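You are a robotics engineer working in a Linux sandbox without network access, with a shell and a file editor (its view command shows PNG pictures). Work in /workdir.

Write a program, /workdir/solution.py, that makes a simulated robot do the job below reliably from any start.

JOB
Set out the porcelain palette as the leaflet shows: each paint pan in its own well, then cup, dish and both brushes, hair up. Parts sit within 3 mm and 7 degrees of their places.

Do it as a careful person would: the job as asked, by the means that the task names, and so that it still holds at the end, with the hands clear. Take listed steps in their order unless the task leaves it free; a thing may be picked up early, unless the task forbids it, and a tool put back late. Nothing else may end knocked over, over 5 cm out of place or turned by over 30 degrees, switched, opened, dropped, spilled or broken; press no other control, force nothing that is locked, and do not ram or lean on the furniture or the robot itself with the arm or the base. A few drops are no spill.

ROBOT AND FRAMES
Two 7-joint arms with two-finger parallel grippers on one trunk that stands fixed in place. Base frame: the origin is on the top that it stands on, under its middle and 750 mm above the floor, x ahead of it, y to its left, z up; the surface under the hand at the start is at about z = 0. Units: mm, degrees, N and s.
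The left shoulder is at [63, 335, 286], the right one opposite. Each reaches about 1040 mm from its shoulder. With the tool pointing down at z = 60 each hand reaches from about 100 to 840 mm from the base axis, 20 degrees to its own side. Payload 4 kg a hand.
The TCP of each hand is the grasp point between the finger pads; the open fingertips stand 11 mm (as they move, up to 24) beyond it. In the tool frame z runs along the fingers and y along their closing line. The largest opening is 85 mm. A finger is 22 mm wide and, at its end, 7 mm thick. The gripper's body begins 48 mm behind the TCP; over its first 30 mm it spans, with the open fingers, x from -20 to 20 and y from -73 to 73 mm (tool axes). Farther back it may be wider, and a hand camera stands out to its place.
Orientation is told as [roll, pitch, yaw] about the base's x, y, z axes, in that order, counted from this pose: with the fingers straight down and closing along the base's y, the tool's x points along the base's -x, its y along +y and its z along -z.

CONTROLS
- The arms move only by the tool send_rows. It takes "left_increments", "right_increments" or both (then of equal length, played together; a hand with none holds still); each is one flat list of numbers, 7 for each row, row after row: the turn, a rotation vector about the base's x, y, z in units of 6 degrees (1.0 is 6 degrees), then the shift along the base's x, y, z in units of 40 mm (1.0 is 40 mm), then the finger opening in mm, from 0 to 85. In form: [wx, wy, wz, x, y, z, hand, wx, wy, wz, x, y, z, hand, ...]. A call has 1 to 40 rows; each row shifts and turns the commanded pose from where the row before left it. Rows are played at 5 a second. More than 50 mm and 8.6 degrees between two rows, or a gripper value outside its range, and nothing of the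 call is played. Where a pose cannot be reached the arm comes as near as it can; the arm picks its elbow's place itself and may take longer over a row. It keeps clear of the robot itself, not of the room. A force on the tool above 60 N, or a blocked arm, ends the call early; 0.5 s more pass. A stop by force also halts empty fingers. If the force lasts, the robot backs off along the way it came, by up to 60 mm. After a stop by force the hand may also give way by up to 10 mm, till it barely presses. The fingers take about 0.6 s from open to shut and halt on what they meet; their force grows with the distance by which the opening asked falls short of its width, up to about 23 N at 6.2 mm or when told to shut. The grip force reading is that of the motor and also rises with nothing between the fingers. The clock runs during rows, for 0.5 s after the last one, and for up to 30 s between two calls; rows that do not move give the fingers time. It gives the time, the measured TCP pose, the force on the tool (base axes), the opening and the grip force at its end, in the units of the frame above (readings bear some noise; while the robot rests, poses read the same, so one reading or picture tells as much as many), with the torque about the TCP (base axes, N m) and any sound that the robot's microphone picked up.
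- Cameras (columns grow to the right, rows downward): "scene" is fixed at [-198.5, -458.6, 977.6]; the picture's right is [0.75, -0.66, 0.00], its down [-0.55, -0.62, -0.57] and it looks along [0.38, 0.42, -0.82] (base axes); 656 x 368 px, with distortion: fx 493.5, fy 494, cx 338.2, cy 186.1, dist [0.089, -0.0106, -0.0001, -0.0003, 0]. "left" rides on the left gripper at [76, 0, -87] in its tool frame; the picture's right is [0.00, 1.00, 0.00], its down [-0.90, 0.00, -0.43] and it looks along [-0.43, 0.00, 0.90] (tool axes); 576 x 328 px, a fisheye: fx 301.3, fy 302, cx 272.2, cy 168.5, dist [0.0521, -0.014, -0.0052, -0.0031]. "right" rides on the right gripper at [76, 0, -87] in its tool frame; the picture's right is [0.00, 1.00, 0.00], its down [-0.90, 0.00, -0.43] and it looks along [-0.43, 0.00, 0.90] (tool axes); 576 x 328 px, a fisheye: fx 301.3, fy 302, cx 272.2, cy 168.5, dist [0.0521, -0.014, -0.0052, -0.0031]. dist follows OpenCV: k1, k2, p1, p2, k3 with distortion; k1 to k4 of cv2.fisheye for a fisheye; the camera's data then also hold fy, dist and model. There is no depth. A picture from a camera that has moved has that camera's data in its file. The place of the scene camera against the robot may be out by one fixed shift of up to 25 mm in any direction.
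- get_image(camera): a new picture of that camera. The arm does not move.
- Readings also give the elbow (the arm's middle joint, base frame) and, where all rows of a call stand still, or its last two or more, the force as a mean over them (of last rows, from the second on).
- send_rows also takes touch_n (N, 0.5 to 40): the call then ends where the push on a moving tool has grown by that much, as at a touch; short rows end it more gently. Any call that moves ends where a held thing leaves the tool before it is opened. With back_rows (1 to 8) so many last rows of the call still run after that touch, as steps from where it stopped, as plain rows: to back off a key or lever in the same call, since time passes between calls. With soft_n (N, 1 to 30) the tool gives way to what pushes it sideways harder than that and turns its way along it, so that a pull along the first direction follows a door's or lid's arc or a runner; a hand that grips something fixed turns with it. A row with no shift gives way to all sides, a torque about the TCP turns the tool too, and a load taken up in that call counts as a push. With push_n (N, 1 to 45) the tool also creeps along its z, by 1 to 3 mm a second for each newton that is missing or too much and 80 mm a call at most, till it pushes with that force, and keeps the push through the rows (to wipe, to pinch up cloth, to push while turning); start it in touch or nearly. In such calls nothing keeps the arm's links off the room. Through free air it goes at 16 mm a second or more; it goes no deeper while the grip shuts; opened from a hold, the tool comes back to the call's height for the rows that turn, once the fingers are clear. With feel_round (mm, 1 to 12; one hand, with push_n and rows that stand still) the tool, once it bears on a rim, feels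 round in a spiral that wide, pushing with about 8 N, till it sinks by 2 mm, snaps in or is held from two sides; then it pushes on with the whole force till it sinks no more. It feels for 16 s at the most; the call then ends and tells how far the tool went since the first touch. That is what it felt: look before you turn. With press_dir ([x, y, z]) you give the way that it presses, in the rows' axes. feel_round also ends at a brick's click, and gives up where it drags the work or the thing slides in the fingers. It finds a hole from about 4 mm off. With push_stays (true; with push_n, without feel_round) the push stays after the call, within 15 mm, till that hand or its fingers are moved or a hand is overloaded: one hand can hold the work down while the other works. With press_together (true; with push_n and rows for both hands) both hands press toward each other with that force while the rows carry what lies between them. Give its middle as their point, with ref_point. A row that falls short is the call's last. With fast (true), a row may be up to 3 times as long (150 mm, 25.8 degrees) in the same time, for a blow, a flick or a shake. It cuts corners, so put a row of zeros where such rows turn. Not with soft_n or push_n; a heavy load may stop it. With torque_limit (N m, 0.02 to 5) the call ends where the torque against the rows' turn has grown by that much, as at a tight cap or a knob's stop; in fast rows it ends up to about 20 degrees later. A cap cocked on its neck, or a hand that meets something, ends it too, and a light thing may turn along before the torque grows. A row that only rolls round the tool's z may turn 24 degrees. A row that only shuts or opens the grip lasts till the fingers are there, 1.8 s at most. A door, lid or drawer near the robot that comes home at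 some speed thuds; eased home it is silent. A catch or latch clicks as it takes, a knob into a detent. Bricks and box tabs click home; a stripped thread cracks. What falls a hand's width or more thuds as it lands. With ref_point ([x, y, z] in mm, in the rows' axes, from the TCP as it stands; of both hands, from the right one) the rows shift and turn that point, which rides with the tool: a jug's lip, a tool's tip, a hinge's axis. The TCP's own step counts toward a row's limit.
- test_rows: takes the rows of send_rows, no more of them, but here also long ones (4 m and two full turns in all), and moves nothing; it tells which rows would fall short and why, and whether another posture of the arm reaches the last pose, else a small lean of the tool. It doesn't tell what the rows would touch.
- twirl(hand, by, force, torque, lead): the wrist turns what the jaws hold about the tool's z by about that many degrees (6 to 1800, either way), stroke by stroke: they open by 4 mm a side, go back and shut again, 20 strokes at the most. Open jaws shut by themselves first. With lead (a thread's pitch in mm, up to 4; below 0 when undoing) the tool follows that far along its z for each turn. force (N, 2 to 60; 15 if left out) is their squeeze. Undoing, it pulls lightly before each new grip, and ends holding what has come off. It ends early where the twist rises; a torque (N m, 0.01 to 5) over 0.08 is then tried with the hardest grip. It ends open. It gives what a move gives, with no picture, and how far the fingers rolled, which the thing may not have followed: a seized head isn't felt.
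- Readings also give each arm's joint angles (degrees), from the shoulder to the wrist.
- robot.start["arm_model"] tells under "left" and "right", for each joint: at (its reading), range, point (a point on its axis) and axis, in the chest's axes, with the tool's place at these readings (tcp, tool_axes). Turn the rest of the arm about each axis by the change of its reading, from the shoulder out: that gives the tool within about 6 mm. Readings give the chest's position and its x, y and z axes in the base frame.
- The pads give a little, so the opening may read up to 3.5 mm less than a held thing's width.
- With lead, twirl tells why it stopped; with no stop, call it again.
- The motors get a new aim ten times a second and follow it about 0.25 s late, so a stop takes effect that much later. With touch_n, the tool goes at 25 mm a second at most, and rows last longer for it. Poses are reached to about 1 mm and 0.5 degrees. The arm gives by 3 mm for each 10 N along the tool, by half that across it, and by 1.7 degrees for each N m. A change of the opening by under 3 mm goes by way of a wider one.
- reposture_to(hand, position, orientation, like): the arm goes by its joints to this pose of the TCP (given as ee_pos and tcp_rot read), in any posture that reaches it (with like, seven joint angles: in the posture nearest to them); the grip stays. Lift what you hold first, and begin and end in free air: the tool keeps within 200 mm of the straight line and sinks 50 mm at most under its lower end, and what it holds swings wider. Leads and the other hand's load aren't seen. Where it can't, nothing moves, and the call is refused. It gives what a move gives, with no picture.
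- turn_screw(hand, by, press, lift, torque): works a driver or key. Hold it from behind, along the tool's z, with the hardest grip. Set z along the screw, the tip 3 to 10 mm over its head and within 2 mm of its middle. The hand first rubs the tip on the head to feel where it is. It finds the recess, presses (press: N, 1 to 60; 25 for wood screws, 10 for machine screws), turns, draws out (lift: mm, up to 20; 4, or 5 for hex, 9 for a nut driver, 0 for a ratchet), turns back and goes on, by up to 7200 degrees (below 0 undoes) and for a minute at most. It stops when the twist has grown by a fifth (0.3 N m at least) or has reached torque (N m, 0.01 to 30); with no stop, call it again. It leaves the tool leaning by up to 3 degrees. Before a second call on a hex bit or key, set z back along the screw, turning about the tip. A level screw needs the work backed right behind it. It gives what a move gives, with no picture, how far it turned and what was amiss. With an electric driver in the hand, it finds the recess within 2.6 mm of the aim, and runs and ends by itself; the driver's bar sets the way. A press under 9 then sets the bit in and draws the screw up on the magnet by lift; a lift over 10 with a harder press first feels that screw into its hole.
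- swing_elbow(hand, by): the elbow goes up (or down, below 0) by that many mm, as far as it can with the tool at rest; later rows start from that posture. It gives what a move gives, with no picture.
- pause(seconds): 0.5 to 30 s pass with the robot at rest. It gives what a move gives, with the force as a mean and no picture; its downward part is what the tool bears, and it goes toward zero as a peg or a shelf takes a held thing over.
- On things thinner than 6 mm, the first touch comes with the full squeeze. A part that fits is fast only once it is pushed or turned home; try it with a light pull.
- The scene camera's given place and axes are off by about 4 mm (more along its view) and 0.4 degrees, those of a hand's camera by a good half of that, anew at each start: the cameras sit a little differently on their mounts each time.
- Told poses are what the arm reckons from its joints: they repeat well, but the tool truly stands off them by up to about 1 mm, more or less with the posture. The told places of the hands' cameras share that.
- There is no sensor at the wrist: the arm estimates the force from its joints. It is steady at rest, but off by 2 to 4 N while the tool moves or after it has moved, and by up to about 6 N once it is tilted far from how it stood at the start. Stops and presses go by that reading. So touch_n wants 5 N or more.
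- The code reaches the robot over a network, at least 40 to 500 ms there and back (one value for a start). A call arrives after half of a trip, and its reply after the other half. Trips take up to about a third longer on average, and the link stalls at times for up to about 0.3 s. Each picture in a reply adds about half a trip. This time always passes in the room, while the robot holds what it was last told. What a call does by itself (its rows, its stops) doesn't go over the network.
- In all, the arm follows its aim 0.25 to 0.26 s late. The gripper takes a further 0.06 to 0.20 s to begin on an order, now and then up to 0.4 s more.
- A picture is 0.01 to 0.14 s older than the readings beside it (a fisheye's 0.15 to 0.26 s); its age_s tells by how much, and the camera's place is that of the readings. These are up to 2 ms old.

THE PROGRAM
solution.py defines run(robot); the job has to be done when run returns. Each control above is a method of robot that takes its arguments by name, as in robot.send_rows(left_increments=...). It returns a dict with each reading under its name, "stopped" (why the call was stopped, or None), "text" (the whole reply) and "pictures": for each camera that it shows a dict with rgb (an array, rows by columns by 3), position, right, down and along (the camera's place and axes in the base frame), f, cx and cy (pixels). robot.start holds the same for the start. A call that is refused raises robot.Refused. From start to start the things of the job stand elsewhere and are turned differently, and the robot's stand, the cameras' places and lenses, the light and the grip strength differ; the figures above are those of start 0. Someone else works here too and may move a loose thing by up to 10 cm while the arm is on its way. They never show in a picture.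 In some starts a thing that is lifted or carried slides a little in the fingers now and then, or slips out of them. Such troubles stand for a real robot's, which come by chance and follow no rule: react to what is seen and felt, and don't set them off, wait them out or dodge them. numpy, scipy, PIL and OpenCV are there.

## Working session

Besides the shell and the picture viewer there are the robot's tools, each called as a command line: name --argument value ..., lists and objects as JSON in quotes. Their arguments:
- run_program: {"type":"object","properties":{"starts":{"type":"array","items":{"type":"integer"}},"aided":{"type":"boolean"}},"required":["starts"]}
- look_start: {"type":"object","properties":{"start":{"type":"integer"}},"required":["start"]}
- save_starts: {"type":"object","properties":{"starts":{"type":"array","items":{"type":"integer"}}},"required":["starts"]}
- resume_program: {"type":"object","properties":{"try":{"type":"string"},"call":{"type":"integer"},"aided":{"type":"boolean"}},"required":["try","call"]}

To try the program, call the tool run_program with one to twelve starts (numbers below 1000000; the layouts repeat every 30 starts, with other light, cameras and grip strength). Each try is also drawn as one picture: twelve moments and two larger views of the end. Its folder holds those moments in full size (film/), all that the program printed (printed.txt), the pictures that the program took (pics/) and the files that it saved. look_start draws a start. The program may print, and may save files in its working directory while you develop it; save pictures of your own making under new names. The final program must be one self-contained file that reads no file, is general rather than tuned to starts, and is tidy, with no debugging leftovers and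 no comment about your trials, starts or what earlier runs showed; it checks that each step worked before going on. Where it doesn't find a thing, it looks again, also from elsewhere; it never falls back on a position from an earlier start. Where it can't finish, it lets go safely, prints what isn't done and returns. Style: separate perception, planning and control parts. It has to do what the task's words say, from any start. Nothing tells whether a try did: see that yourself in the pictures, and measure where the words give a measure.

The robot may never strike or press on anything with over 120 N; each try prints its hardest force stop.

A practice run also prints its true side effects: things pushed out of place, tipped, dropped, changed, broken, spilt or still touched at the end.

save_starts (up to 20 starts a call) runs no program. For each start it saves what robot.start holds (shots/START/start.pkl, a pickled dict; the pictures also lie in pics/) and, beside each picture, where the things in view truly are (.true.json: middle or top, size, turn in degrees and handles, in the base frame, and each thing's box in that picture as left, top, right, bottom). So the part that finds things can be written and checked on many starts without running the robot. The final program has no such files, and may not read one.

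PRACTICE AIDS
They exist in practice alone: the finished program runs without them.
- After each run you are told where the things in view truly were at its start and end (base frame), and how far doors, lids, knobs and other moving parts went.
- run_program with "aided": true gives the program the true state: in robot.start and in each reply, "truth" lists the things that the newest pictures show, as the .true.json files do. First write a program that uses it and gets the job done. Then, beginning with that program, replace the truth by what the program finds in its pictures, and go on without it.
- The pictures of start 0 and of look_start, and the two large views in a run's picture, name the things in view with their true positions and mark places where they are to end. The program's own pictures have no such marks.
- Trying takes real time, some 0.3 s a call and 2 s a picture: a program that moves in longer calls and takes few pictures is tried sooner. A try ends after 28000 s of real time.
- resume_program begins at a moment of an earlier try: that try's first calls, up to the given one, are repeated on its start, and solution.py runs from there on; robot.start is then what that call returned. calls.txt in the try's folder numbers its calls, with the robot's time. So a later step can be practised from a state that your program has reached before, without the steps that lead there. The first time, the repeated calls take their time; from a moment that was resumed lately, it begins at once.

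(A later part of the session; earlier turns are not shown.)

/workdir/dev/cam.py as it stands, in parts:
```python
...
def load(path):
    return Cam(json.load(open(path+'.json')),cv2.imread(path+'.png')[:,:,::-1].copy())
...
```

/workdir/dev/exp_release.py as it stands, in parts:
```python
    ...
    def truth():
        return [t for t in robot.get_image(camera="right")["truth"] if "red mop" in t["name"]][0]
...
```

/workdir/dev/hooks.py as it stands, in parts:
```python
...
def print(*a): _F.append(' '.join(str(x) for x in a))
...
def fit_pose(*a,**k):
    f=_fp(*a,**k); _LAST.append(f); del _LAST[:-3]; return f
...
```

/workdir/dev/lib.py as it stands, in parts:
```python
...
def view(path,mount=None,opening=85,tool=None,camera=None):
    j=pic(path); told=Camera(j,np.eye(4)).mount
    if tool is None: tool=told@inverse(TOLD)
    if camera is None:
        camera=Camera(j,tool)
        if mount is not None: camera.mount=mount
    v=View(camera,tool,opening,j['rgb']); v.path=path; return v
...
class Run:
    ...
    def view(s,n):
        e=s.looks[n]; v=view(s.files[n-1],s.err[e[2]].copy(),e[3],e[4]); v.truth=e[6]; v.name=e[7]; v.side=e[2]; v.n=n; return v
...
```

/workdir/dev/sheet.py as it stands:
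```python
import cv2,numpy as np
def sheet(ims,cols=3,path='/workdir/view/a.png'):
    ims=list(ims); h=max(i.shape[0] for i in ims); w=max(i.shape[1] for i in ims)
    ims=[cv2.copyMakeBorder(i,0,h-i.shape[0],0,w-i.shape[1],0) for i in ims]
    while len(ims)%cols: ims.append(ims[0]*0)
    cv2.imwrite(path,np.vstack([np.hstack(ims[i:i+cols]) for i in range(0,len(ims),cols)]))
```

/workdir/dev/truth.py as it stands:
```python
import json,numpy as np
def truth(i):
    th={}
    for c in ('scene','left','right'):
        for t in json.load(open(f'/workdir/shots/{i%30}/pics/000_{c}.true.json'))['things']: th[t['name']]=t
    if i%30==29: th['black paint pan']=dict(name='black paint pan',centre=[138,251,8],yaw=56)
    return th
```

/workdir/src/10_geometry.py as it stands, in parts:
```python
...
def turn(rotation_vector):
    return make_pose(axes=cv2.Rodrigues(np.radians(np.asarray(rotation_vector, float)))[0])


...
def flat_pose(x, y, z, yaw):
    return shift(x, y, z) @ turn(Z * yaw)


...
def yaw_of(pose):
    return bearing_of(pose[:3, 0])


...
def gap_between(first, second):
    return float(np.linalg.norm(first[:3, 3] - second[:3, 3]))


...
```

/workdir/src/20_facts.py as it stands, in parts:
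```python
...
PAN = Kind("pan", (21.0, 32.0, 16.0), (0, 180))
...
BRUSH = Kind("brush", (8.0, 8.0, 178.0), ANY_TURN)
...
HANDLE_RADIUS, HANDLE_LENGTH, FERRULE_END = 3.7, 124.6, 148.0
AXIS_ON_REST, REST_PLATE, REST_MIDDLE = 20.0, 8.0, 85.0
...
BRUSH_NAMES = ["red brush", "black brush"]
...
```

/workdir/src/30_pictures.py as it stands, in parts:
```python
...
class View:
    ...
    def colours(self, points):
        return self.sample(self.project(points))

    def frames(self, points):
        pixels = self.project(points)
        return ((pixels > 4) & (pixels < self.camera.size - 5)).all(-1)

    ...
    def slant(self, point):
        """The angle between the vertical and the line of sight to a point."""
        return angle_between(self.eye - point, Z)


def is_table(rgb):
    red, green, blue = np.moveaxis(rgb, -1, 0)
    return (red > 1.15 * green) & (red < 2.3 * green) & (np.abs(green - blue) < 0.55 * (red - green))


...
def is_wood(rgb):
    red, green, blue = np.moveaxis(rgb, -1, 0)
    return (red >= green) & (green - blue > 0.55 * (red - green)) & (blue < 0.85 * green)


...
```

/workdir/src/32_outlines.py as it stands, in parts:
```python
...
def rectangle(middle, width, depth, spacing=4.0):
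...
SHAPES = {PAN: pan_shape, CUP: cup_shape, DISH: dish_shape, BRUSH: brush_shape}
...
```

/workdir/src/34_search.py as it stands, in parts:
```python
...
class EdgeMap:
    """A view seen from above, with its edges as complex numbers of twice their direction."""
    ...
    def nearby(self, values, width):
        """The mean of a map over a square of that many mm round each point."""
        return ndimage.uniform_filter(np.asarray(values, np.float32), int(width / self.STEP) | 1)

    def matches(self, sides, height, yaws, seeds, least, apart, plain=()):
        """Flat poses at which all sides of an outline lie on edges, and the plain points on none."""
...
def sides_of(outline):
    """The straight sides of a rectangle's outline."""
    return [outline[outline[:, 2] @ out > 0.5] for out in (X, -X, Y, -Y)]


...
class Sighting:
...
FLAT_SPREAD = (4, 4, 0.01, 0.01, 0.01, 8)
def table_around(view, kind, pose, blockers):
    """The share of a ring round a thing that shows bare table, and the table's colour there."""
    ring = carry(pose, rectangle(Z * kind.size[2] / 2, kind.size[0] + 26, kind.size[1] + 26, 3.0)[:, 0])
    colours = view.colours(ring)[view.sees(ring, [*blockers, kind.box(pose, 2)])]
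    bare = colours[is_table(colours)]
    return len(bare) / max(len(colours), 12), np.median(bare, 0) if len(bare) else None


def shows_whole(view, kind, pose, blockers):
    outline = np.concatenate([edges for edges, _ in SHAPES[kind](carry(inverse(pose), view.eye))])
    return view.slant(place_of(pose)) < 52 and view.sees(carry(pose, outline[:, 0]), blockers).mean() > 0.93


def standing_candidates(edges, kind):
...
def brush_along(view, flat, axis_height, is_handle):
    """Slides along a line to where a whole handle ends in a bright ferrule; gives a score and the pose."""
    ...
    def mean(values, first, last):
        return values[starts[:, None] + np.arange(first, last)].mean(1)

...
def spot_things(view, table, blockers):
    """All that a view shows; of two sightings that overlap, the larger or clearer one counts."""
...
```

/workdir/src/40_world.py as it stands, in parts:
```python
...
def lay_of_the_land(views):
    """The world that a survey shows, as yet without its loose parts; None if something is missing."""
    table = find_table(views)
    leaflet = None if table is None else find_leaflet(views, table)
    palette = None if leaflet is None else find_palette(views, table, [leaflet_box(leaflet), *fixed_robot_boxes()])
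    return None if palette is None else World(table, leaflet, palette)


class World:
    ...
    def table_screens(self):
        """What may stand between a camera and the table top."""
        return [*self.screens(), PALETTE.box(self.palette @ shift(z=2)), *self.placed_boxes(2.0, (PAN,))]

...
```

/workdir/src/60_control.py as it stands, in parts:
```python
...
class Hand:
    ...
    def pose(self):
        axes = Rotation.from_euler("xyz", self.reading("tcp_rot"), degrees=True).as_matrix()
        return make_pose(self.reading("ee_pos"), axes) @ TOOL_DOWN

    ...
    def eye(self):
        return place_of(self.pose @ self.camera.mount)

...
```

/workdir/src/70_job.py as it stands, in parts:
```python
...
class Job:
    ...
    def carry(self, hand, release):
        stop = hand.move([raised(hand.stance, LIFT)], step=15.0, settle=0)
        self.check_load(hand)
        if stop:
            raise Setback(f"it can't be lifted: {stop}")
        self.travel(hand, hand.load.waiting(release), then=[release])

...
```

```bash
cd /workdir && cat src/30_pictures.py src/32_outlines.py; cat src/20_facts.py
```

```text
# ----------------------------------------------------------------------------
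# Perception: pictures and colours
# ----------------------------------------------------------------------------

OVEREXPOSED = 240.0


class Camera:
    """A hand's fisheye camera: its lens, and its mount as a pose in the tool's frame."""

    def __init__(self, picture, tool):
        self.size = np.array(picture["rgb"].shape[1::-1])
        self.focal = np.array([picture["f"], picture["fy"]], float)
        self.middle = np.array([picture["cx"], picture["cy"]], float)
        self.bend = np.r_[np.asarray(picture["dist"], float)[::-1], 1.0]
        axes = np.array([picture[key] for key in ("right", "down", "along")], float).T
        self.mount = inverse(tool) @ make_pose(picture["position"], Rotation.from_matrix(axes).as_matrix())

    def pixels(self, points):
        """The pixels of points given in the camera's frame."""
        radius = np.hypot(points[..., 0], points[..., 1]) + 1e-9
        angle = np.arctan2(radius, points[..., 2])
        capped = np.minimum(angle, 1.2)
        scale = angle * np.polyval(self.bend, capped * capped) / radius
        return self.middle + self.focal * points[..., :2] * scale[..., None]


class View:
    """What a camera has before it with the tool at a pose; without a picture, a view in prospect."""

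    def __init__(self, camera, tool, opening, rgb=None):
        self.camera, self.tool = camera, tool
        self.fingers = finger_boxes(tool, opening)
        self.rgb = None if rgb is None else np.asarray(rgb, np.float32)

    @property
    def pose(self):
        return self.tool @ self.camera.mount

    @property
    def eye(self):
        return place_of(self.pose)

    def project(self, points):
        return self.camera.pixels(carry(inverse(self.pose), points))

    def sample(self, pixels):
        grid = np.asarray(pixels, np.float32).reshape(-1, pixels.shape[-2], 2)
        colours = cv2.remap(self.rgb, grid, None, cv2.INTER_LINEAR, borderMode=cv2.BORDER_REPLICATE)
        return colours.reshape(pixels.shape[:-1] + (3,))

    def colours(self, points):
        return self.sample(self.project(points))

    def frames(self, points):
        pixels = self.project(points)
        return ((pixels > 4) & (pixels < self.camera.size - 5)).all(-1)

    def sees(self, points, blockers=()):
        seen, eye = self.frames(points), self.eye
        for box in [*self.fingers, *blockers]:
            seen[seen] = ~box.hides(eye, points[seen])
        return seen

    def table_colour(self, points=None):
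        """The table's colour in this view, near some points or anywhere."""
        colours = self.rgb[::4, ::4] if points is None else self.colours(points)[self.frames(points)]
        bare = colours[is_table(colours)]
        return np.median(bare, 0) if len(bare) else np.array(TABLE_RGB, float)

    def slant(self, point):
        """The angle between the vertical and the line of sight to a point."""
        return angle_between(self.eye - point, Z)


def is_table(rgb):
    red, green, blue = np.moveaxis(rgb, -1, 0)
    return (red > 1.15 * green) & (red < 2.3 * green) & (np.abs(green - blue) < 0.55 * (red - green))


def is_white(rgb):
    red, green, blue = np.moveaxis(rgb, -1, 0)
    return (green > 0.86 * red) & (green > 120) & (blue > 0.75 * green) & (red > 0.86 * blue)


def is_wood(rgb):
    red, green, blue = np.moveaxis(rgb, -1, 0)
    return (red >= green) & (green - blue > 0.55 * (red - green)) & (blue < 0.85 * green)


def is_bluish(rgb):
    return rgb[..., 2] > 1.03 * rgb[..., 0]


def is_pale(rgb):
    return (rgb[..., 1] > 0.92 * rgb[..., 0]) & (rgb[..., 1] > 0.92 * rgb[..., 2])


def is_scarlet(rgb):
    red, green, blue = np.moveaxis(rgb, -1, 0)
    return (red > 1.85 * green) & (red > 1.85 * blue) & (red > 70)


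def is_black(rgb):
    return (rgb.max(-1) < 135) & (rgb[..., 0] < 1.35 * rgb[..., 1] + 6)


def light_on(table):
    """The factors by which the light that gives the table that colour tints other things."""
    cast = np.asarray(table, float) / TABLE_RGB
    return np.sqrt(cast * cast[0])


def unlikeness(rgb, colour):
    """How much colours differ from a given one, shade counting for less than hue."""
    ratio = np.log(rgb + 12) - np.log(np.minimum(colour, 255) + 12)
    shade = ratio.mean(-1, keepdims=True)
    return (((ratio - shade) / 0.1) ** 2).sum(-1) + (shade[..., 0] / 0.35) ** 2


def unlikeness_to_white(rgb, table):
    return np.min([unlikeness(rgb, light_on(table) * shade) for shade in (SHELL_RGB, SHADED_SHELL_RGB)], 0)


def is_unpainted(rgb, name, table):
    """Whether a colour is that of bare porcelain rather than of a pan's paint."""
    white = unlikeness_to_white(rgb, table)
    return white < 2.5 and unlikeness(rgb, light_on(table) * COLOURS[name]) > white + 3


def paint_misfits(colour, table):
    """How badly a colour fits each paint, given the table's colour in the same light.

    Each paint is tried under a range of brightness and glare; overexposed channels count as equal.
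    """
    gamma = 2.2
    cast = np.asarray(table, float) / TABLE_RGB
    light = (cast[0] * np.sqrt(cast / cast[1])) ** gamma
    paints = (np.array(list(PAINTS.values())) / 255.0) ** gamma
    brightness = np.linspace(-1, 1, 21)[:, None]
    glare = np.r_[0, np.geomspace(0.004, 1.2, 24)]
    linear = paints[:, None, None, :] * np.exp(brightness)[..., None] + glare[:, None]
    expected = np.minimum(255 * (light * linear) ** (1 / gamma), OVEREXPOSED)
    misfit = (((expected - np.minimum(colour, OVEREXPOSED)) / 7) ** 2).sum(-1)
    misfit = (misfit + (brightness / 0.18) ** 2 + glare / 0.07).min((1, 2))
    return np.log1p((misfit - misfit.min()) / (4 + misfit.min()))


# ----------------------------------------------------------------------------
# Perception: fitting the edges of known shapes to a picture
# ----------------------------------------------------------------------------
# An outline is an array of edge points in a thing's frame. Each has three rows: its place, the
# direction of the edge, and the direction that leads off the face which the edge bounds.
# A face is an outline and points that show the face's colour, or None if it is white.
# A shape is a function that gives a thing's faces as an eye in the thing's frame sees them.


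FINE_REACH = 3


def rectangle(middle, width, depth, spacing=4.0):
    edges = []
    for out, across, length in ((X, width, depth), (-X, width, depth), (Y, depth, width), (-Y, depth, width)):
        along = np.cross(Z, out)
        for step in np.linspace(2.5 - length / 2, length / 2 - 2.5, max(2, round(length / spacing))):
            edges.append((middle + out * across / 2 + along * step, along, out))
    return np.array(edges)


def circle(middle, radius, count):
    angles = np.arange(count) * 2 * np.pi / count
    out = np.c_[np.cos(angles), np.sin(angles), 0 * angles]
    return np.stack([middle + out * radius, np.cross(Z, out), out], 1)


def hollow(outline):
    return outline * np.array([1, 1, -1])[:, None]


def near_side(outline, eye, least=0.0):
    """The edges whose sides face an eye, at more than a least sine."""
    return outline[(unit(eye - outline[:, 0]) * outline[:, 2]).sum(1) > least]


def far_side(outline, eye):
    return near_side(hollow(outline), eye) * np.array([1, 1, -1])[:, None]


def shifted(outline, offset):
    return outline + np.outer((1, 0, 0), offset)


def foot_face(outline, eye):
    """The lower edge of the walls that an eye sees."""
    foot = near_side(outline, eye, 0.25)
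    return foot, foot[:, 0] + 6 * Z


def rim_of(name):
    """The edge of a part's well or hole, in the palette's frame."""
    kind, seat = SEATS[name]
    if kind is BRUSH:
        return circle(np.r_[seat[:2, 3], SOCKET_TOP], HOLE_RADIUS, 16)
    middle, (width, depth) = np.r_[seat[:2, 3], PALETTE_TOP], np.array(kind.size[:2]) + 2 * WELL_PLAY[kind]
    return circle(middle, width / 2, 28) if kind is CUP else rectangle(middle, width, depth, 6.0)


RIMS = {name: rim_of(name) for name in SEATS}
SOCKET_EDGES = np.concatenate([circle(np.r_[SEATS[name][1][:2, 3], SOCKET_TOP], SOCKET_RADIUS, 16)
                               for name in BRUSH_NAMES])
PALETTE_FOOT = rectangle(0 * Z, *PALETTE.size[:2], 6.0)
PAINT_EDGES = rectangle(0 * Z, 19.0, 30.0, 2.5)
PAINT_CORE = rectangle(Z * PAINT_TOP, 8.0, 16.0, 2.0)[:, 0]
PAN_FOOT = rectangle(Z * 1.0, 21.0, 32.0, 2.5)
DISH_TOP = np.concatenate([rectangle(Z * 20.0, 50.0, 50.0), hollow(rectangle(Z * 20.0, 42.2, 42.2))])
DISH_CORE = rectangle(Z * 20.0, 46.0, 46.0)[:, 0]
DISH_FOOT = rectangle(0 * Z, 49.6, 49.6)
CUP_TOP = np.concatenate([circle(Z * 49.0, 24.9, 48), hollow(circle(Z * 49.8, 22.3, 36))])
CUP_CORE = circle(Z * 50.0, 23.5, 36)[:, 0]
CUP_FOOT = circle(0 * Z, 24.6, 48)
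HANDLE_AXIS = np.arange(10.0, HANDLE_LENGTH - 4, 4.0)[:, None] * Z
HAIR_CORE = (FERRULE_END + np.arange(2.0, 12.0))[:, None] * Z


def pan_shape(eye):
    return [(shifted(far_side(PAINT_EDGES, eye), Z * PAINT_TOP), PAINT_CORE),
            (shifted(hollow(near_side(PAINT_EDGES, eye)), Z * SHELL_TOP), None), foot_face(PAN_FOOT, eye)]


def cup_shape(eye):
    return [(CUP_TOP, CUP_CORE), foot_face(CUP_FOOT, eye)]


def dish_shape(eye):
    return [(DISH_TOP, DISH_CORE), foot_face(DISH_FOOT, eye)]


def across_brush(eye, height, radius, out):
    """The edge that runs across a brush at a height, on the side toward an eye."""
    aside = unit(np.cross(Z, eye))
    middle = Z * height + radius * np.cross(aside, Z)
    return np.array([(middle + step * aside, aside, out) for step in np.linspace(-1.5, 1.5, 5)])


def handle_core(eye):
    """Points on a handle to both sides of the highlight that runs along it."""
    return np.concatenate([HANDLE_AXIS + step * unit(np.cross(Z, eye)) for step in (-2, 0, 2)])


def ferrule_shape(eye):
    """Both ends of a brush's ferrule, which show clearly even between the fingers."""
    return [(across_brush(eye, HANDLE_LENGTH, 4.25, Z), handle_core(eye)),
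            (across_brush(eye, FERRULE_END, 4.25, -Z), HAIR_CORE)]


def brush_shape(eye):
    aside = unit(np.cross(Z, eye))
    edges = [(point + sign * HANDLE_RADIUS * aside, Z, sign * aside) for point in HANDLE_AXIS for sign in (1, -1)]
    edges += list(across_brush(eye, 0.0, 2.0 * np.sign(eye[2]), -Z))
    return [(np.array(edges), handle_core(eye)), *ferrule_shape(eye)]


def palette_shape(filled, eye):
    """The palette with the parts of those names in their seats."""
    edges = [near_side(PALETTE_FOOT, eye), shifted(far_side(PALETTE_FOOT, eye), Z * PALETTE_TOP), SOCKET_EDGES]
    edges += [hollow(near_side(rim, eye) if name in filled else rim) for name, rim in RIMS.items()]
    faces = [(np.concatenate(edges), None)]
    for kind, seat in ((SEATS[name][0], place_of(SEATS[name][1])) for name in filled if name not in BRUSH_NAMES):
        faces += [(shifted(outline[::3], seat), core if core is None else core + seat)
                  for outline, core in SHAPES[kind](eye - seat)[:-1]]
    return faces


SHAPES = {PAN: pan_shape, CUP: cup_shape, DISH: dish_shape, BRUSH: brush_shape}


def visible_edges(view, shape, pose, blockers):
    """The edges of a thing that a view shows, and for each the colour of its face."""
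    faces = shape(carry(inverse(pose), view.eye))
    colours = np.full((len(faces), 3), 255.0)
    for number, (edges, core) in enumerate(faces):
        if core is not None and len(edges):
            core = carry(pose, core)
            core = core[view.sees(core)]
            colours[number] = np.median(view.colours(core), 0) if len(core) else np.nan
    outline = np.concatenate([edges for edges, _ in faces])
    colours = np.repeat(colours, [len(edges) for edges, _ in faces], 0)
    seen = view.sees(carry(pose, outline[:, 0]), blockers) & ~np.isnan(colours[:, 0])
    return outline[seen], colours[seen]


def steepest_rise(profiles, steps):
    """The step at which each profile rises most sharply, near steps preferred, and whether it is clear."""
    rise = 4 * ndimage.gaussian_filter1d(profiles, 2, axis=1, order=1)
    best = np.argmax((rise / (1 + (steps / (steps[-1] - 1)) ** 2))[:, 4:-4], 1) + 4
    before, peak, after = (rise[np.arange(len(best)), best + step] for step in (-1, 0, 1))
    fine = np.clip(0.5 * (before - after) / np.minimum(before - 2 * peak + after, -1e-6), -2, 2)
    return steps[best] + 0.25 * fine, (peak > 8) & (np.abs(fine) < 2)


class EdgeMarks:
    """Where a picture shows the edges of a thing that is expected at a pose in the camera's frame.

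    An edge is where the colour leaves that of its face. Coloured faces are shaded unevenly, so
    in a narrow search their colour is taken right beside the edge.
    """

    def __init__(self, view, shape, pose, reach, blockers):
        self.view = view
        outline, colours = visible_edges(view, shape, view.pose @ pose, blockers)
        points, along, out = outline.transpose(1, 0, 2)
        self.in_view = 0
        self.points, self.found, self.normal = points, np.zeros((0, 2)), np.zeros((0, 2))
        if not len(points):
            return
        pixels, ahead, beyond = (view.camera.pixels(carry(pose, points + step / 2)) for step in (0, along, out))
        tangent = unit(ahead - pixels)
        normal = tangent[:, ::-1] * (1, -1)
        normal *= np.sign(((beyond - pixels) * normal).sum(1))[:, None]
        steps = np.arange(-reach - 1, reach + 1.01, 0.25)
        across = pixels[:, None] + steps[:, None] * normal[:, None]
        profile = sum(view.sample(across + side * tangent[:, None]) for side in (-1, 0, 1)) / 3
        local = (colours < 255).any(1, keepdims=True) & (reach <= FINE_REACH)
        inside = np.where(local, profile[:, :4].mean(1), colours)
        offset, clear = steepest_rise(np.linalg.norm(profile - inside[:, None], axis=2), steps)
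        self.in_view = int((clear | (profile.min((1, 2)) < OVEREXPOSED)).sum())
        self.points, self.normal = points[clear], normal[clear]
        self.found = (pixels + normal * offset[:, None])[clear]

    def misses(self, pose):
        """How many pixels each edge would lie off its mark with the thing at this pose."""
        return ((self.view.camera.pixels(carry(pose, self.points)) - self.found) * self.normal).sum(1)


def fit_edges(views, shape, layout, spread, reaches, blockers=()):
    """Finds the numbers for which layout(numbers), the thing's pose in each camera, fits best.

    Each number is expected within its spread of zero. Also gives, for each view, how many edge
    points agree and how many are in view.
    """
    spread = np.asarray(spread, float)
    scaled = np.zeros(len(spread))

    def misses(values):
        return np.concatenate([mark.misses(pose) for mark, pose in zip(marks, layout(values * spread))])

    for reach in reaches:
        marks = [EdgeMarks(view, shape, pose, reach, blockers)
                 for view, pose in zip(views, layout(scaled * spread))]
        miss = misses(scaled)
        slopes = np.stack([(misses(scaled + 0.01 * step) - miss) / 0.01 for step in np.eye(len(spread))], 1)
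        for tolerance in np.array([0.7, 0.5, 0.35, 0.25, 0.25]) * reach:
            weighted = slopes.T / (1 + (miss / tolerance) ** 2) ** 2 / max(0.6, reach / 4) ** 2
            step = np.linalg.solve(weighted @ slopes + np.eye(len(spread)), weighted @ miss + scaled)
            scaled, miss = scaled - step, miss - slopes @ step
    agreeing = np.split(np.abs(miss) < 1, np.cumsum([len(mark.points) for mark in marks])[:-1])
    return scaled * spread, [(int(agrees.sum()), mark.in_view) for agrees, mark in zip(agreeing, marks)]


@dataclass
class Fit:
    pose: np.ndarray
    agreeing: int
    in_view: int

    @property
    def support(self):
        return self.agreeing / max(self.in_view, 1)


def fit_pose(view, shape, guess, spread, reaches, blockers=(), pivot=None):
    """Refines a thing's pose in one view; spread bounds its shifts and turns in the pivot's frame."""
    pivot = guess if pivot is None else pivot
    camera, from_pivot = inverse(view.pose), inverse(pivot) @ guess
    numbers, [counts] = fit_edges(
        [view], shape, lambda six: [camera @ pivot @ nudge(six) @ from_pivot], spread, reaches, blockers)
    return Fit(pivot @ nudge(numbers) @ from_pivot, *counts)


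def fit_held(view, kind, held, grip_depth, spread, blockers=()):
    """Refines the pose of a part between the pads; the spread is about the grip: ahead, across and down."""
    shape, closing = ferrule_shape if kind is BRUSH else SHAPES[kind], view.tool[:3, 1]
    pivot = make_pose(carry(view.tool, Z * grip_depth), np.c_[np.cross(Z, closing), closing, -Z])
    fits = [fit_pose(view, shape, shift(z=-slide) @ view.tool @ held, spread, (6, 4, 2.5), blockers, pivot)
            for slide in ((0, 3.5, 7) if spread[2] > 1 else (0,))]
    best = max(fits, key=lambda fit: fit.support)
    return best if best.support > fits[0].support + 0.15 else fits[0]


@dataclass
class Calibration:
    palette: np.ndarray
    mount: np.ndarray
    supports: np.ndarray  # for each view, the share of the palette's edges that agree


def calibrate(views, palette, blockers):
    """Fits the palette's pose and one camera's mount to views taken at several wrist turns."""
    def layout(numbers):
        placed = palette @ nudge(numbers[:6])
        return [inverse(view.pose @ nudge(numbers[6:12]) @ nudge(numbers[12 + 6 * index:])) @ placed
                for index, view in enumerate(views)]

    spread = [10, 10, 0.2, 0.02, 0.02, 3] + [4, 4, 4, 0.3, 0.3, 0.3] + [0.3, 0.3, 0.3, 0.05, 0.05, 0.05] * len(views)
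    numbers, counts = fit_edges(views, partial(palette_shape, ()), layout, spread, (14, 10, 7, 5, 3, 2), blockers)
    return Calibration(levelled(palette @ nudge(numbers[:6])), views[0].camera.mount @ nudge(numbers[6:12]),
                       np.array([agreeing / max(in_view, 1) for agreeing, in_view in counts]))


# ----------------------------------------------------------------------------
# The things of the job. A part's frame lies in the middle of its underside, z up as it is to
# stand; the palette's frame lies on the table, x along the rows of wells.
# ----------------------------------------------------------------------------


@dataclass(frozen=True)
class Kind:
    name: str
    size: tuple
    same_at: tuple  # turns about z that leave the shape as it was

    def box(self, pose, margin=0.0):
        x, y, z = self.size
        return Box(pose, (-x / 2 - margin, -y / 2 - margin, -margin),
                   (x / 2 + margin, y / 2 + margin, z + margin))


ANY_TURN = tuple(range(0, 360, 15))
PAN = Kind("pan", (21.0, 32.0, 16.0), (0, 180))
CUP = Kind("cup", (50.0, 50.0, 50.0), ANY_TURN)
DISH = Kind("dish", (50.0, 50.0, 20.0), (0, 90, 180, 270))
BRUSH = Kind("brush", (8.0, 8.0, 178.0), ANY_TURN)
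PALETTE = Kind("palette", (260.0, 175.0, 15.5), (0,))
REST = Kind("brush rest", (114.0, 90.0, 22.0), (0, 180))

PALETTE_TOP = PALETTE.size[2]
WELL_FLOOR = 9.5
WELL_PLAY = {PAN: 0.55, CUP: 0.8, DISH: 0.8}
SOCKET_TOP, SOCKET_FLOOR = 46.0, 15.7
WELL_DEPTH, HOLE_DEPTH = PALETTE_TOP - WELL_FLOOR, SOCKET_TOP - SOCKET_FLOOR
SOCKET_RADIUS, HOLE_RADIUS = 9.6, 4.4
SHELL_TOP, PAINT_TOP = 14.0, 15.2
HANDLE_RADIUS, HANDLE_LENGTH, FERRULE_END = 3.7, 124.6, 148.0
AXIS_ON_REST, REST_PLATE, REST_MIDDLE = 20.0, 8.0, 85.0
LEAFLET_WIDTH, LEAFLET_LENGTH, LEAFLET_DEPTH, LEAFLET_SLOPE = 420.0, 305.0, 190.0, 61.5

# The paints in the leaflet's order, each as it looks in the light that gives the table TABLE_RGB.
PAINTS = {
    "yellow": (275, 235, 80), "orange": (219, 140, 88), "red": (229, 64, 63),
    "pink": (240, 143, 182), "purple": (140, 81, 168), "blue": (62, 90, 193),
    "teal": (60, 173, 168), "green": (70, 153, 54), "ochre": (204, 152, 65),
    "brown": (122, 71, 51), "grey": (170, 166, 166), "black": (60, 53, 49),
}
TABLE_RGB, SHELL_RGB, SHADED_SHELL_RGB = (145, 90, 78), (235, 228, 218), (150, 135, 118)
PAN_NAMES = [paint + " pan" for paint in PAINTS]
COLOURS = {**dict(zip(PAN_NAMES, PAINTS.values())), "cup": (42, 64, 74), "dish": (150, 165, 130),
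           "red brush": (185, 50, 48), "black brush": (52, 48, 45)}

# What the leaflet shows: the kind of each part and its seat in the palette, in the order of work.
SEATS = {name: (PAN, shift(41.0 * (index % 6 - 2.5), -8.5 - 51.0 * (index // 6), WELL_FLOOR))
         for index, name in enumerate(PAN_NAMES)}
SEATS["cup"] = (CUP, shift(-92.0, 51.5, WELL_FLOOR))
SEATS["dish"] = (DISH, shift(-18.0, 51.5, WELL_FLOOR))
SEATS["red brush"] = (BRUSH, shift(56.0, 51.5, SOCKET_FLOOR))
SEATS["black brush"] = (BRUSH, shift(100.0, 51.5, SOCKET_FLOOR))
BRUSH_NAMES = ["red brush", "black brush"]
STAGES = (PAN_NAMES, ["cup"], ["dish"], BRUSH_NAMES)


def socket_boxes(palette):
    low, high = (-SOCKET_RADIUS, -SOCKET_RADIUS, 0), (SOCKET_RADIUS, SOCKET_RADIUS, SOCKET_TOP - 0.1)
    return [Box(palette @ shift(*SEATS[name][1][:2, 3]), low, high) for name in BRUSH_NAMES]


def leaflet_box(foot):
    """The leaning sheet and the room behind it; foot is the middle of its lower edge."""
    return Box(foot @ turn(-Y * LEAFLET_SLOPE), (-100, -LEAFLET_WIDTH / 2, -200),
               (LEAFLET_LENGTH, LEAFLET_WIDTH / 2, 2))


# ----------------------------------------------------------------------------
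# The robot
# ----------------------------------------------------------------------------

SIDES = {"left": 1, "right": -1}
SHOULDERS = {side: np.array([60.0, sign * 330.0, 286.0]) for side, sign in SIDES.items()}
UPPER_ARM, FOREARM, WRIST_TO_TCP = 420.8, 314.4, 309.5
COLUMN_RADIUS, POLE_RADIUS = 47.0, 52.0
FINGER_WIDTH, FULL_OPENING = 22.0, 85.0


def fingertip(opening):
    """How far the fingertips stand beyond the TCP."""
    return float(np.interp(opening, (0, 21, 50, 70, 85), (24, 24, 21, 16, 11)))


def finger_boxes(tool, opening):
    """The fingers as a camera sees them, with the shade that lies right beside the pads."""
    tip, gap = fingertip(opening), opening / 2 - 2.0
    boxes = []
    for sign in (1, -1):
        boxes += [Box(tool, (-12, sign * gap, tip - 40), (12, sign * (gap + 11), tip + 1)),
                  Box(tool, (-14, sign * gap, tip - 62), (14, sign * (gap + 24), tip - 22)),
                  Box(tool, (-20, sign * min(gap, 20), -80), (20, sign * 75, tip - 48))]
    return boxes


def fixed_robot_boxes():
    """The arms' columns, and the foot and the bracket of the camera's pole."""
    level = np.eye(4)
    columns = [Box(level, shoulder * (1, 1, 0), shoulder, COLUMN_RADIUS) for shoulder in SHOULDERS.values()]
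    return columns + [Box(level, 0 * Z, 40 * Z, POLE_RADIUS), Box(level, (-115, -32, 50), (58, 32, 120))]
```

```bash
cd /workdir/dev && cat > tmp.py <<'EOF'
from lib import *
d='/workdir/runs/034_start121/pics/'
sv=[view(d+n+'.png') for n in '008_left 010_left 013_left 016_left 018_left 023_right 025_right 028_right 030_right 033_right'.split()]
W=lay_of_the_land(sv); print(W.table, W.leaflet[:3,3], W.palette[:3,3])
T=flat_pose(347,-239,0,-150)
tiles=[]
for n in ['071_left','089_left','104_left','120_left']:
    v=view(d+n+'.png',opening=45); e=EdgeMap(v,W.table); scr=W.table_screens()
    print(n,v.eye.round())
    for s in spot_things(v,W.table,scr): print('  ',s.kind.name,s.name,s.pose[:3,3].round(1),round(yaw_of(s.pose)),s.faint)
    for st,g in standing_candidates(e,PAN):
        if gap_between(g,T)<40:
            bare,tc=table_around(v,PAN,g,scr); dist=gap_between(v.pose,g); r=900/dist+1
            f=fit_pose(v,SHAPES[PAN],g,FLAT_SPREAD,(r,r/2+1,2),scr)
            print('  cand',round(st,2),g[:3,3].round(1),yaw_of(g),'bare',round(bare,2),tc,shows_whole(v,PAN,g,scr),round(f.support,2))
    m=is_table(v.rgb); im=v.rgb[:,:,::-1].astype(np.uint8).copy(); im[~m]//=3; tiles.append(im)
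cv2.imwrite('/workdir/view/a.png',np.vstack([np.hstack(tiles[i:i+2]) for i in range(0,len(tiles),2)]))
EOF
python3 tmp.py
```

```text
(array([   0., -434.]), array([712., 760.])) [522. 124.   0.] [387. 160.   0.]
071_left [ 386. -303.  189.]
   brush red brush [ 391.9 -248.    20. ] -171 False
   brush black brush [ 383.8 -199.5   20. ] -170 False
   pan None [ 346.4 -239.6    0. ] 30 False
   pan None [ 308.1 -110.3    0. ] 59 False
  cand 0.88 [ 346.4 -239.8    0. ] 29.999999999999996 bare 1.0 [162.   112.9  103.91] True 0.85
089_left [ 385. -303.  189.]
   brush red brush [ 512.3 -228.7   20. ] 9 False
   brush black brush [ 383.9 -199.2   20. ] -171 False
   pan None [ 348.3 -238.3    0. ] 30 False
  cand 0.97 [ 347.5 -238.2    0. ] 29.999999999999996 bare 1.0 [154.48 105.49  96.55] True 0.71
104_left [ 383. -304.  188.]
   brush red brush [ 512.5 -228.5   20. ] -171 False
   brush black brush [ 383.9 -199.2   20. ] -166 False
   pan None [ 346.5 -239.6    0. ] 30 False
   pan None [ 404.4 -254.3    0. ] 99 True
  cand 0.9 [ 346.5 -238.2    0. ] 29.999999999999996 bare 1.0 [131.04  88.96  81.02] True 0.83
120_left [ 385. -305.  189.]
   brush red brush [ 512.3 -228.7   20. ] -171 False
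   brush black brush [ 384.  -199.3   20. ] -170 False
   pan None [ 399.5 -223.3    0. ] 10 True
  cand 0.95 [ 346.6 -239.8    0. ] 29.999999999999996 bare 1.0 [130.06  88.08  79.89] True 0.73
```

View /workdir/view/a.png

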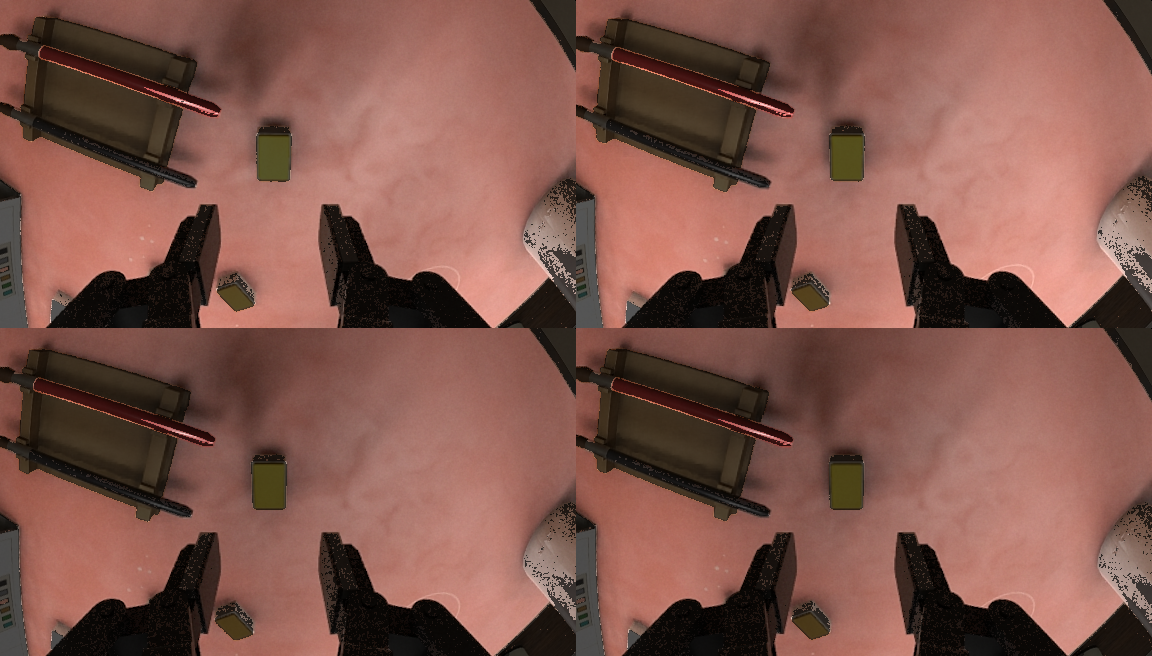

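```bash
cd /workdir && ls dev; ls runs | sed 's/_start.*//' | uniq -c | tr '\n' ' '; ls runs/*/log.pkl | wc -l; cat dev/hooks.py; cat dev/truth.py
```

```text
ba.py
ba2.py
brief.py
brushes.py
brushes2.py
build.py
cam.py
check.py
colfit.py
collect.py
colors.pkl
colors.py
drops.py
e1.py
e_post.py
ed.py
endsheet.py
exp.py
exp_release.py
explore_base.py
frozen_v1.py
frozen_v2.py
hooks.py
lib.py
lint.py
m034.txt
measure.py
mont.py
seat.pkl
seatdata.py
sheet.py
t_brush.py
t_cal.py
t_crop.py
t_felt.py
t_held.py
t_mc.py
t_mc2.py
t_plan.py
t_prior.py
t_prof.py
t_reach.py
t_reg.py
t_room.py
t_seat.py
t_slide.py
t_spot.py
t_stuck.py
t_weak.py
t_x.py
tmp.py
truth.py
      1 003       1 004       1 005      12 006       2 007       1 008       2 009       6 010       1 011      12 012       4 013      12 014      12 015       8 016       6 017       1 018       1 019       1 020       1 021       1 022       4 023       1 024      12 025       1 026       1 027       1 028       1 029      12 030       4 031      12 032       6 033      12 034 102

# ---- dev hooks
import pickle as _pk, time as _time, traceback as _tb
_LOG=[]; _STATE={'n':0,'t':0}; _F=[]
np.set_printoptions(suppress=True,precision=2,linewidth=220)
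_print=print
def print(*a): _F.append(' '.join(str(x) for x in a))
def _six(a,b):
    d=inverse(a)@b; return np.r_[d[:3,3],Rotation.from_matrix(d[:3,:3]).as_rotvec(degrees=True)]
def _true(v,name):
    words=name.split()
    for t in v.truth or ():
        if all(w in t['name'] for w in words): return t
def _look2(self):
    r=self.robot.get_image(camera=self.side); _STATE['n']+=1
    v=View(self.camera,self.pose,self.width,r["pictures"][self.side]['rgb']); v.n=_STATE['n']; v.truth=r.get('truth'); v.side=self.side
    _LOG.append(('look',v.n,self.side,self.width,self.pose,self.camera.mount.copy(),v.truth,_STATE.get('name')))
    for t in v.truth or ():
        o=_POS.get(t['name']); _POS[t['name']]=t
        if o and np.linalg.norm(np.subtract(o['centre'],t['centre']))>4 and not all(w in t['name'] for w in _STATE.get('carried','-').split()): print('   MOVED pic',v.n,t['name'],o['centre'],o['yaw'],'->',t['centre'],t['yaw'],t['tilt'])
    return v
_POS={}
Hand.look=_look2
_send=Hand.send
def _send2(self,rows,**o):
    s=_send(self,rows,**o); _STATE['t']=self.reply['time_s']
    if s and (('touch_n' not in o and 'push_n' not in o) or 'as much as was asked' not in s and 'sank' not in s): print('   STOP',self.side,_STATE['t'],s,self.stance,self.width)
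    for k in self.reply:
        if 'sound' in k and self.reply[k]: print('   SOUND',_STATE['t'],self.reply[k])
    return s
Hand.send=_send2
def _cf2(self,path):
    class R:
        Refused=self.robot.Refused
        def test_rows(_,**k):
            t=real.test_rows(**k)
            if 'every row is in reach' not in t: print('   cannot follow',self.side,self.stance.round(),'to',np.round(path[-1]),len(path),np.round(self.reading('joint angles')),str(t.get('text',t))[:260].replace('\n',' '))
            return t
    real=self.robot; self.robot=R()
    try: return _cf(self,path)
    finally: self.robot=real
_cf=Hand.can_follow; Hand.can_follow=_cf2
_unw=Hand.unwind
def _unw2(self):
    j=np.round(self.reading('joint angles')); _unw(self); print('   unwind',self.side,j,np.round(self.reading('joint angles')))
Hand.unwind=_unw2
def _note(self,what,*f):
    if what=='held':
        v,hand,fit=f; load=hand.load; new=inverse(v.tool)@fit.pose; first=not hasattr(load,'seen'); _STATE['carried']=_STATE['name']; load.seen=1; what='gripped' if first else 'over seat'
        t=_true(v,_STATE['name']); k=load.part.kind
        tr='' if t is None else ('true-est',carry(inverse(v.tool),t['centre'])-carry(new,Z*k.size[2]/2),'tilt',t['tilt'])
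        print('  ',what,'pic',v.n,'w',hand.width,'d',(new-load.held)[:3,3],turn_between(load.held,new),fit.agreeing,fit.in_view,*tr)
        _LOG.append((what,v.n,k.name,load.held.copy(),new,self.world.palette.copy(),list(self.world.placed)))
    elif what=='placed':
        t=_true(f[0],f[1]); _STATE['carried']='-'; print('   placed pic',f[0].n,t and (carry(inverse(self.world.seat(f[1])),t['centre']),t['tilt']))
        _LOG.append((what,f[0].n,f[1],self.world.palette.copy(),list(self.world.placed)))
    elif what=='stray':
        vs,name,point,pose=f; t=next((t for v in vs if (t:=_true(v,name))),None); k=SEATS[name][0]
        print('   stray pics',[v.n for v in vs],pose is not None and (carry(pose,Z*k.size[2]/2),round(tilt_of(pose))),'share',_STATE.get('share'),'true',t and (t['centre'],t['tilt']))
        _LOG.append((what,[v.n for v in vs],name,point,pose,self.world.palette.copy(),list(self.world.placed),[(p.kind.name,p.pose,p.name,p.misfits,p.trust,p.astray) for p in self.world.parts],self.world.rest))
    elif what=='lean':
        t=next((t for n,t in _POS.items() if all(w in n for w in _STATE['name'].split())),None); print('   LEAN',_STATE['name'],f[0] is not None and round(tilt_of(f[0]),2),'true',t and t['tilt'])
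    elif what=='lost':
        print('   lost pic',f[0].n,f[1].stance,_true(f[0],_STATE['name']))
    else: print('  ',what,*[x[:70] if isinstance(x,str) else x for x in f])
Job.note=_note
_pick=Job.pick_up
def _pick2(self,hand,grasp):
    print('   pick',hand.side,grasp.stance,grasp.opening,'pic',_STATE['n'],'j3',hand.reading('joint angles')[2]); _LOG.append(('pick',_STATE['n'],grasp.part.kind.name,grasp.part.pose.copy())); return _pick(self,hand,grasp)
Job.pick_up=_pick2
_so=Job.set_out
def _so2(self,name,*a):
    print(name,_STATE['t']); _STATE['name']=name; return _so(self,name,*a)
Job.set_out=_so2
_cc=Job.calibrate_camera
def _cc2(self,side):
    _cc(self,side); print('   cal',side,self.world.palette[:3,3],round(yaw_of(self.world.palette),2),self.hands[side].camera.mount[:3,3])
Job.calibrate_camera=_cc2
_fp=fit_pose; _LAST=[]
def fit_pose(*a,**k):
    f=_fp(*a,**k); _LAST.append(f); del _LAST[:-3]; return f
_sp=World.sight_palette
def _sp2(self,view,blockers=()):
    old=self.palette; p=_sp(self,view,blockers); a,b=_LAST[-2:]
    if not _STATE.get('quiet'): print('   pal',a.agreeing,a.in_view,b.agreeing,b.in_view,None if p is None else _six(old,p))
    return p
World.sight_palette=_sp2
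_se=World.seating
def _se2(self,view,name):
    _STATE['quiet']=1; r=_se(self,view,name); _STATE['quiet']=0; f=_LAST[-1]; print('   seating',name,r,'pic',view.n,f.agreeing,f.in_view,_six(self.seat(name),f.pose)); return r
World.seating=_se2
_fs=fit_stray
def fit_stray(maps,kind):
    p=_fs(maps,kind); s=float(share_explained(maps,kind,p)); _STATE['share']=round(s,2)
    if len(maps)==1: print('   glimpse pic',_STATE['n'],carry(p,Z*kind.size[2]/2),round(tilt_of(p)),round(s,2))
    return p
_rv=Job.review
def _rv2(self):
    print('review',_STATE['t']); _rv(self)
Job.review=_rv2
_run=run
def run(robot):
    jobs=[]; init=Job.__init__
    def init2(self,r): init(self,r); jobs.append(self)
    Job.__init__=init2
    try: _run(robot)
    except BaseException: print(_tb.format_exc()); _print('CRASH')
    w=jobs[0].world
    _pk.dump((_LOG,w and (w.table,w.leaflet,w.palette)),open('log.pkl','wb')); print('END',_STATE['t'],w and len(w.placed),'cpu',round(_time.process_time()))
    open('log.txt','w').write('\n'.join(_F)+'\n')
import json,numpy as np
def truth(i):
    th={}
    for c in ('scene','left','right'):
        for t in json.load(open(f'/workdir/shots/{i%30}/pics/000_{c}.true.json'))['things']: th[t['name']]=t
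    if i%30==29: th['black paint pan']=dict(name='black paint pan',centre=[138,251,8],yaw=56)
    return th
```

```bash
cd /workdir/dev && cat > t_flip.py <<'EOF'
# collects brush candidates (both directions) with colour strips, labelled by the layout's truth
from lib import *
from multiprocessing import Pool
def one(d):
    n=int(d.split('start')[1]); t=truth(n).get('red mop brush')
    if t is None: return []
    hair=np.radians(t['yaw']+90); h=np.array([np.cos(hair),np.sin(hair),0]); mid=np.array(t['centre'],float)
    feet={'red brush':mid-89*h,'black brush':mid-89*h+np.cross(Z,h)*50}
    files=[f for f in sorted(glob.glob(d+'/pics/*.png'),key=lambda f:int(f.split('/')[-1].split('_')[0])) if 'scene' not in f and '/000_' not in f]
    out=[]; table=(np.array([0.,-700]),np.array([750.,800]))
    for f in files[:int(len(files)*0.7)]:
        v=view(f,opening=60)
        if v.eye[2]<150 or not v.frames(np.array([mid-60*h,mid,mid+20*h])).all() or v.slant(mid)>56: continue
        e=EdgeMap(v,table)
        flanks = sides_of(rectangle(0 * Z, HANDLE_LENGTH, BRUSH.size[0], 8.0))[2:]
        sides = [half for flank in flanks for half in np.array_split(flank, 2)]
        for name, is_handle in zip(BRUSH_NAMES, (is_scarlet, is_black)):
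            handle = is_handle(e.rgb); seeds = handle & (e.nearby(handle, 24) < 0.6)
            for st, flat in e.matches(sides, e.HEIGHT, np.arange(0, 180, 2.5), seeds, 0.6, 20):
                beside = carry(flat, [(x, y, e.HEIGHT) for x in range(-40, 41, 5) for y in (-12, 12)])
                height = AXIS_ON_REST if is_wood(v.colours(beside)).mean() > 0.4 else BRUSH.size[0] / 2
                flat[:2, 3] += (flat[:2, 3] - v.eye[:2]) * (e.HEIGHT - height) / (v.eye[2] - e.HEIGHT)
                for a in (0,180):
                    sc,p=brush_along(v,flat@turn(Z*a),height,is_handle)
                    if sc<0.1: continue
                    ok=np.linalg.norm((p[:3,3]-feet[name])[:2])<14 and p[:3,2]@h>0.98
                    hh=p[:3,2]; side=np.cross(Z,hh)
                    g=p[:3,3]+np.arange(-15,195)[:,None,None]*hh+np.arange(-12,13)[None,:,None]*side
                    out.append(dict(f=f,name=name,score=float(sc),ok=bool(ok),pose=p,whole=shows_whole(v,BRUSH,p,[]),strip=v.colours(g).astype(np.uint8),dist=gap_between(v.pose,p),h=height))
    return out
if __name__=='__main__':
    ds=[d for r in ('012','014','015','025','030','032','034') for d in sorted(glob.glob(f'/workdir/runs/{r}_start*'))]
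    with Pool(2) as P: R=sum(P.map(one,ds,1),[])
    pickle.dump(R,open('flip.pkl','wb')); print(len(R))
EOF
time OMP_NUM_THREADS=1 timeout 570 python3 t_flip.py
```

```text
6839
real	2m30.808s
user	4m35.221s
sys	0m12.122s
```

```bash
cd /workdir/dev && cat > tmp.py <<'EOF'
from lib import *
R=pickle.load(open('flip.pkl','rb'))
G=[r for r in R if r['ok'] and r['whole']]; B=[r for r in R if not r['ok'] and r['score']>0.6 and r['whole']]
print(len(G),len(B),np.percentile([r['score'] for r in G],[1,5,25,50]))
from collections import Counter
print(Counter((r['f'].split('/')[3],r['name']) for r in B))
rng=np.random.default_rng(0)
def tile(r):
    im=cv2.resize(r['strip'].transpose(1,0,2)[:,:,::-1],None,fx=2,fy=2); cv2.putText(im,'%.2f %s'%(r['score'],r['f'].split('/')[3][:3]+r['f'].split('start')[1].replace('/pics/',' ')[:8]),(30,12),0,0.4,(0,255,255),1); return im
bs=[B[i] for i in rng.permutation(len(B))[:40]]; gs=[G[i] for i in rng.permutation(len(G))[:40]]
T=[tile(r) for r in bs]; T+=[T[0]*0]*(40-len(T)); T+=[tile(r) for r in gs]
cv2.imwrite('/workdir/view/a.png',np.hstack([np.vstack(T[i:i+20]) for i in range(0,80,20)]))
EOF
python3 tmp.py
```

```text
2334 55 [0.22 0.47 0.88 1.1 ]
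Counter({('034_start121', 'red brush'): 18, ('014_start61', 'red brush'): 4, ('015_start81', 'black brush'): 4, ('025_start31', 'red brush'): 4, ('030_start50', 'black brush'): 4, ('034_start121', 'black brush'): 4, ('030_start51', 'black brush'): 3, ('030_start53', 'red brush'): 3, ('025_start42', 'black brush'): 2, ('014_start60', 'red brush'): 1, ('014_start69', 'red brush'): 1, ('015_start73', 'black brush'): 1, ('030_start56', 'black brush'): 1, ('032_start102', 'red brush'): 1, ('032_start109', 'black brush'): 1, ('032_start110', 'black brush'): 1, ('032_start110', 'red brush'): 1, ('034_start112', 'black brush'): 1})
```

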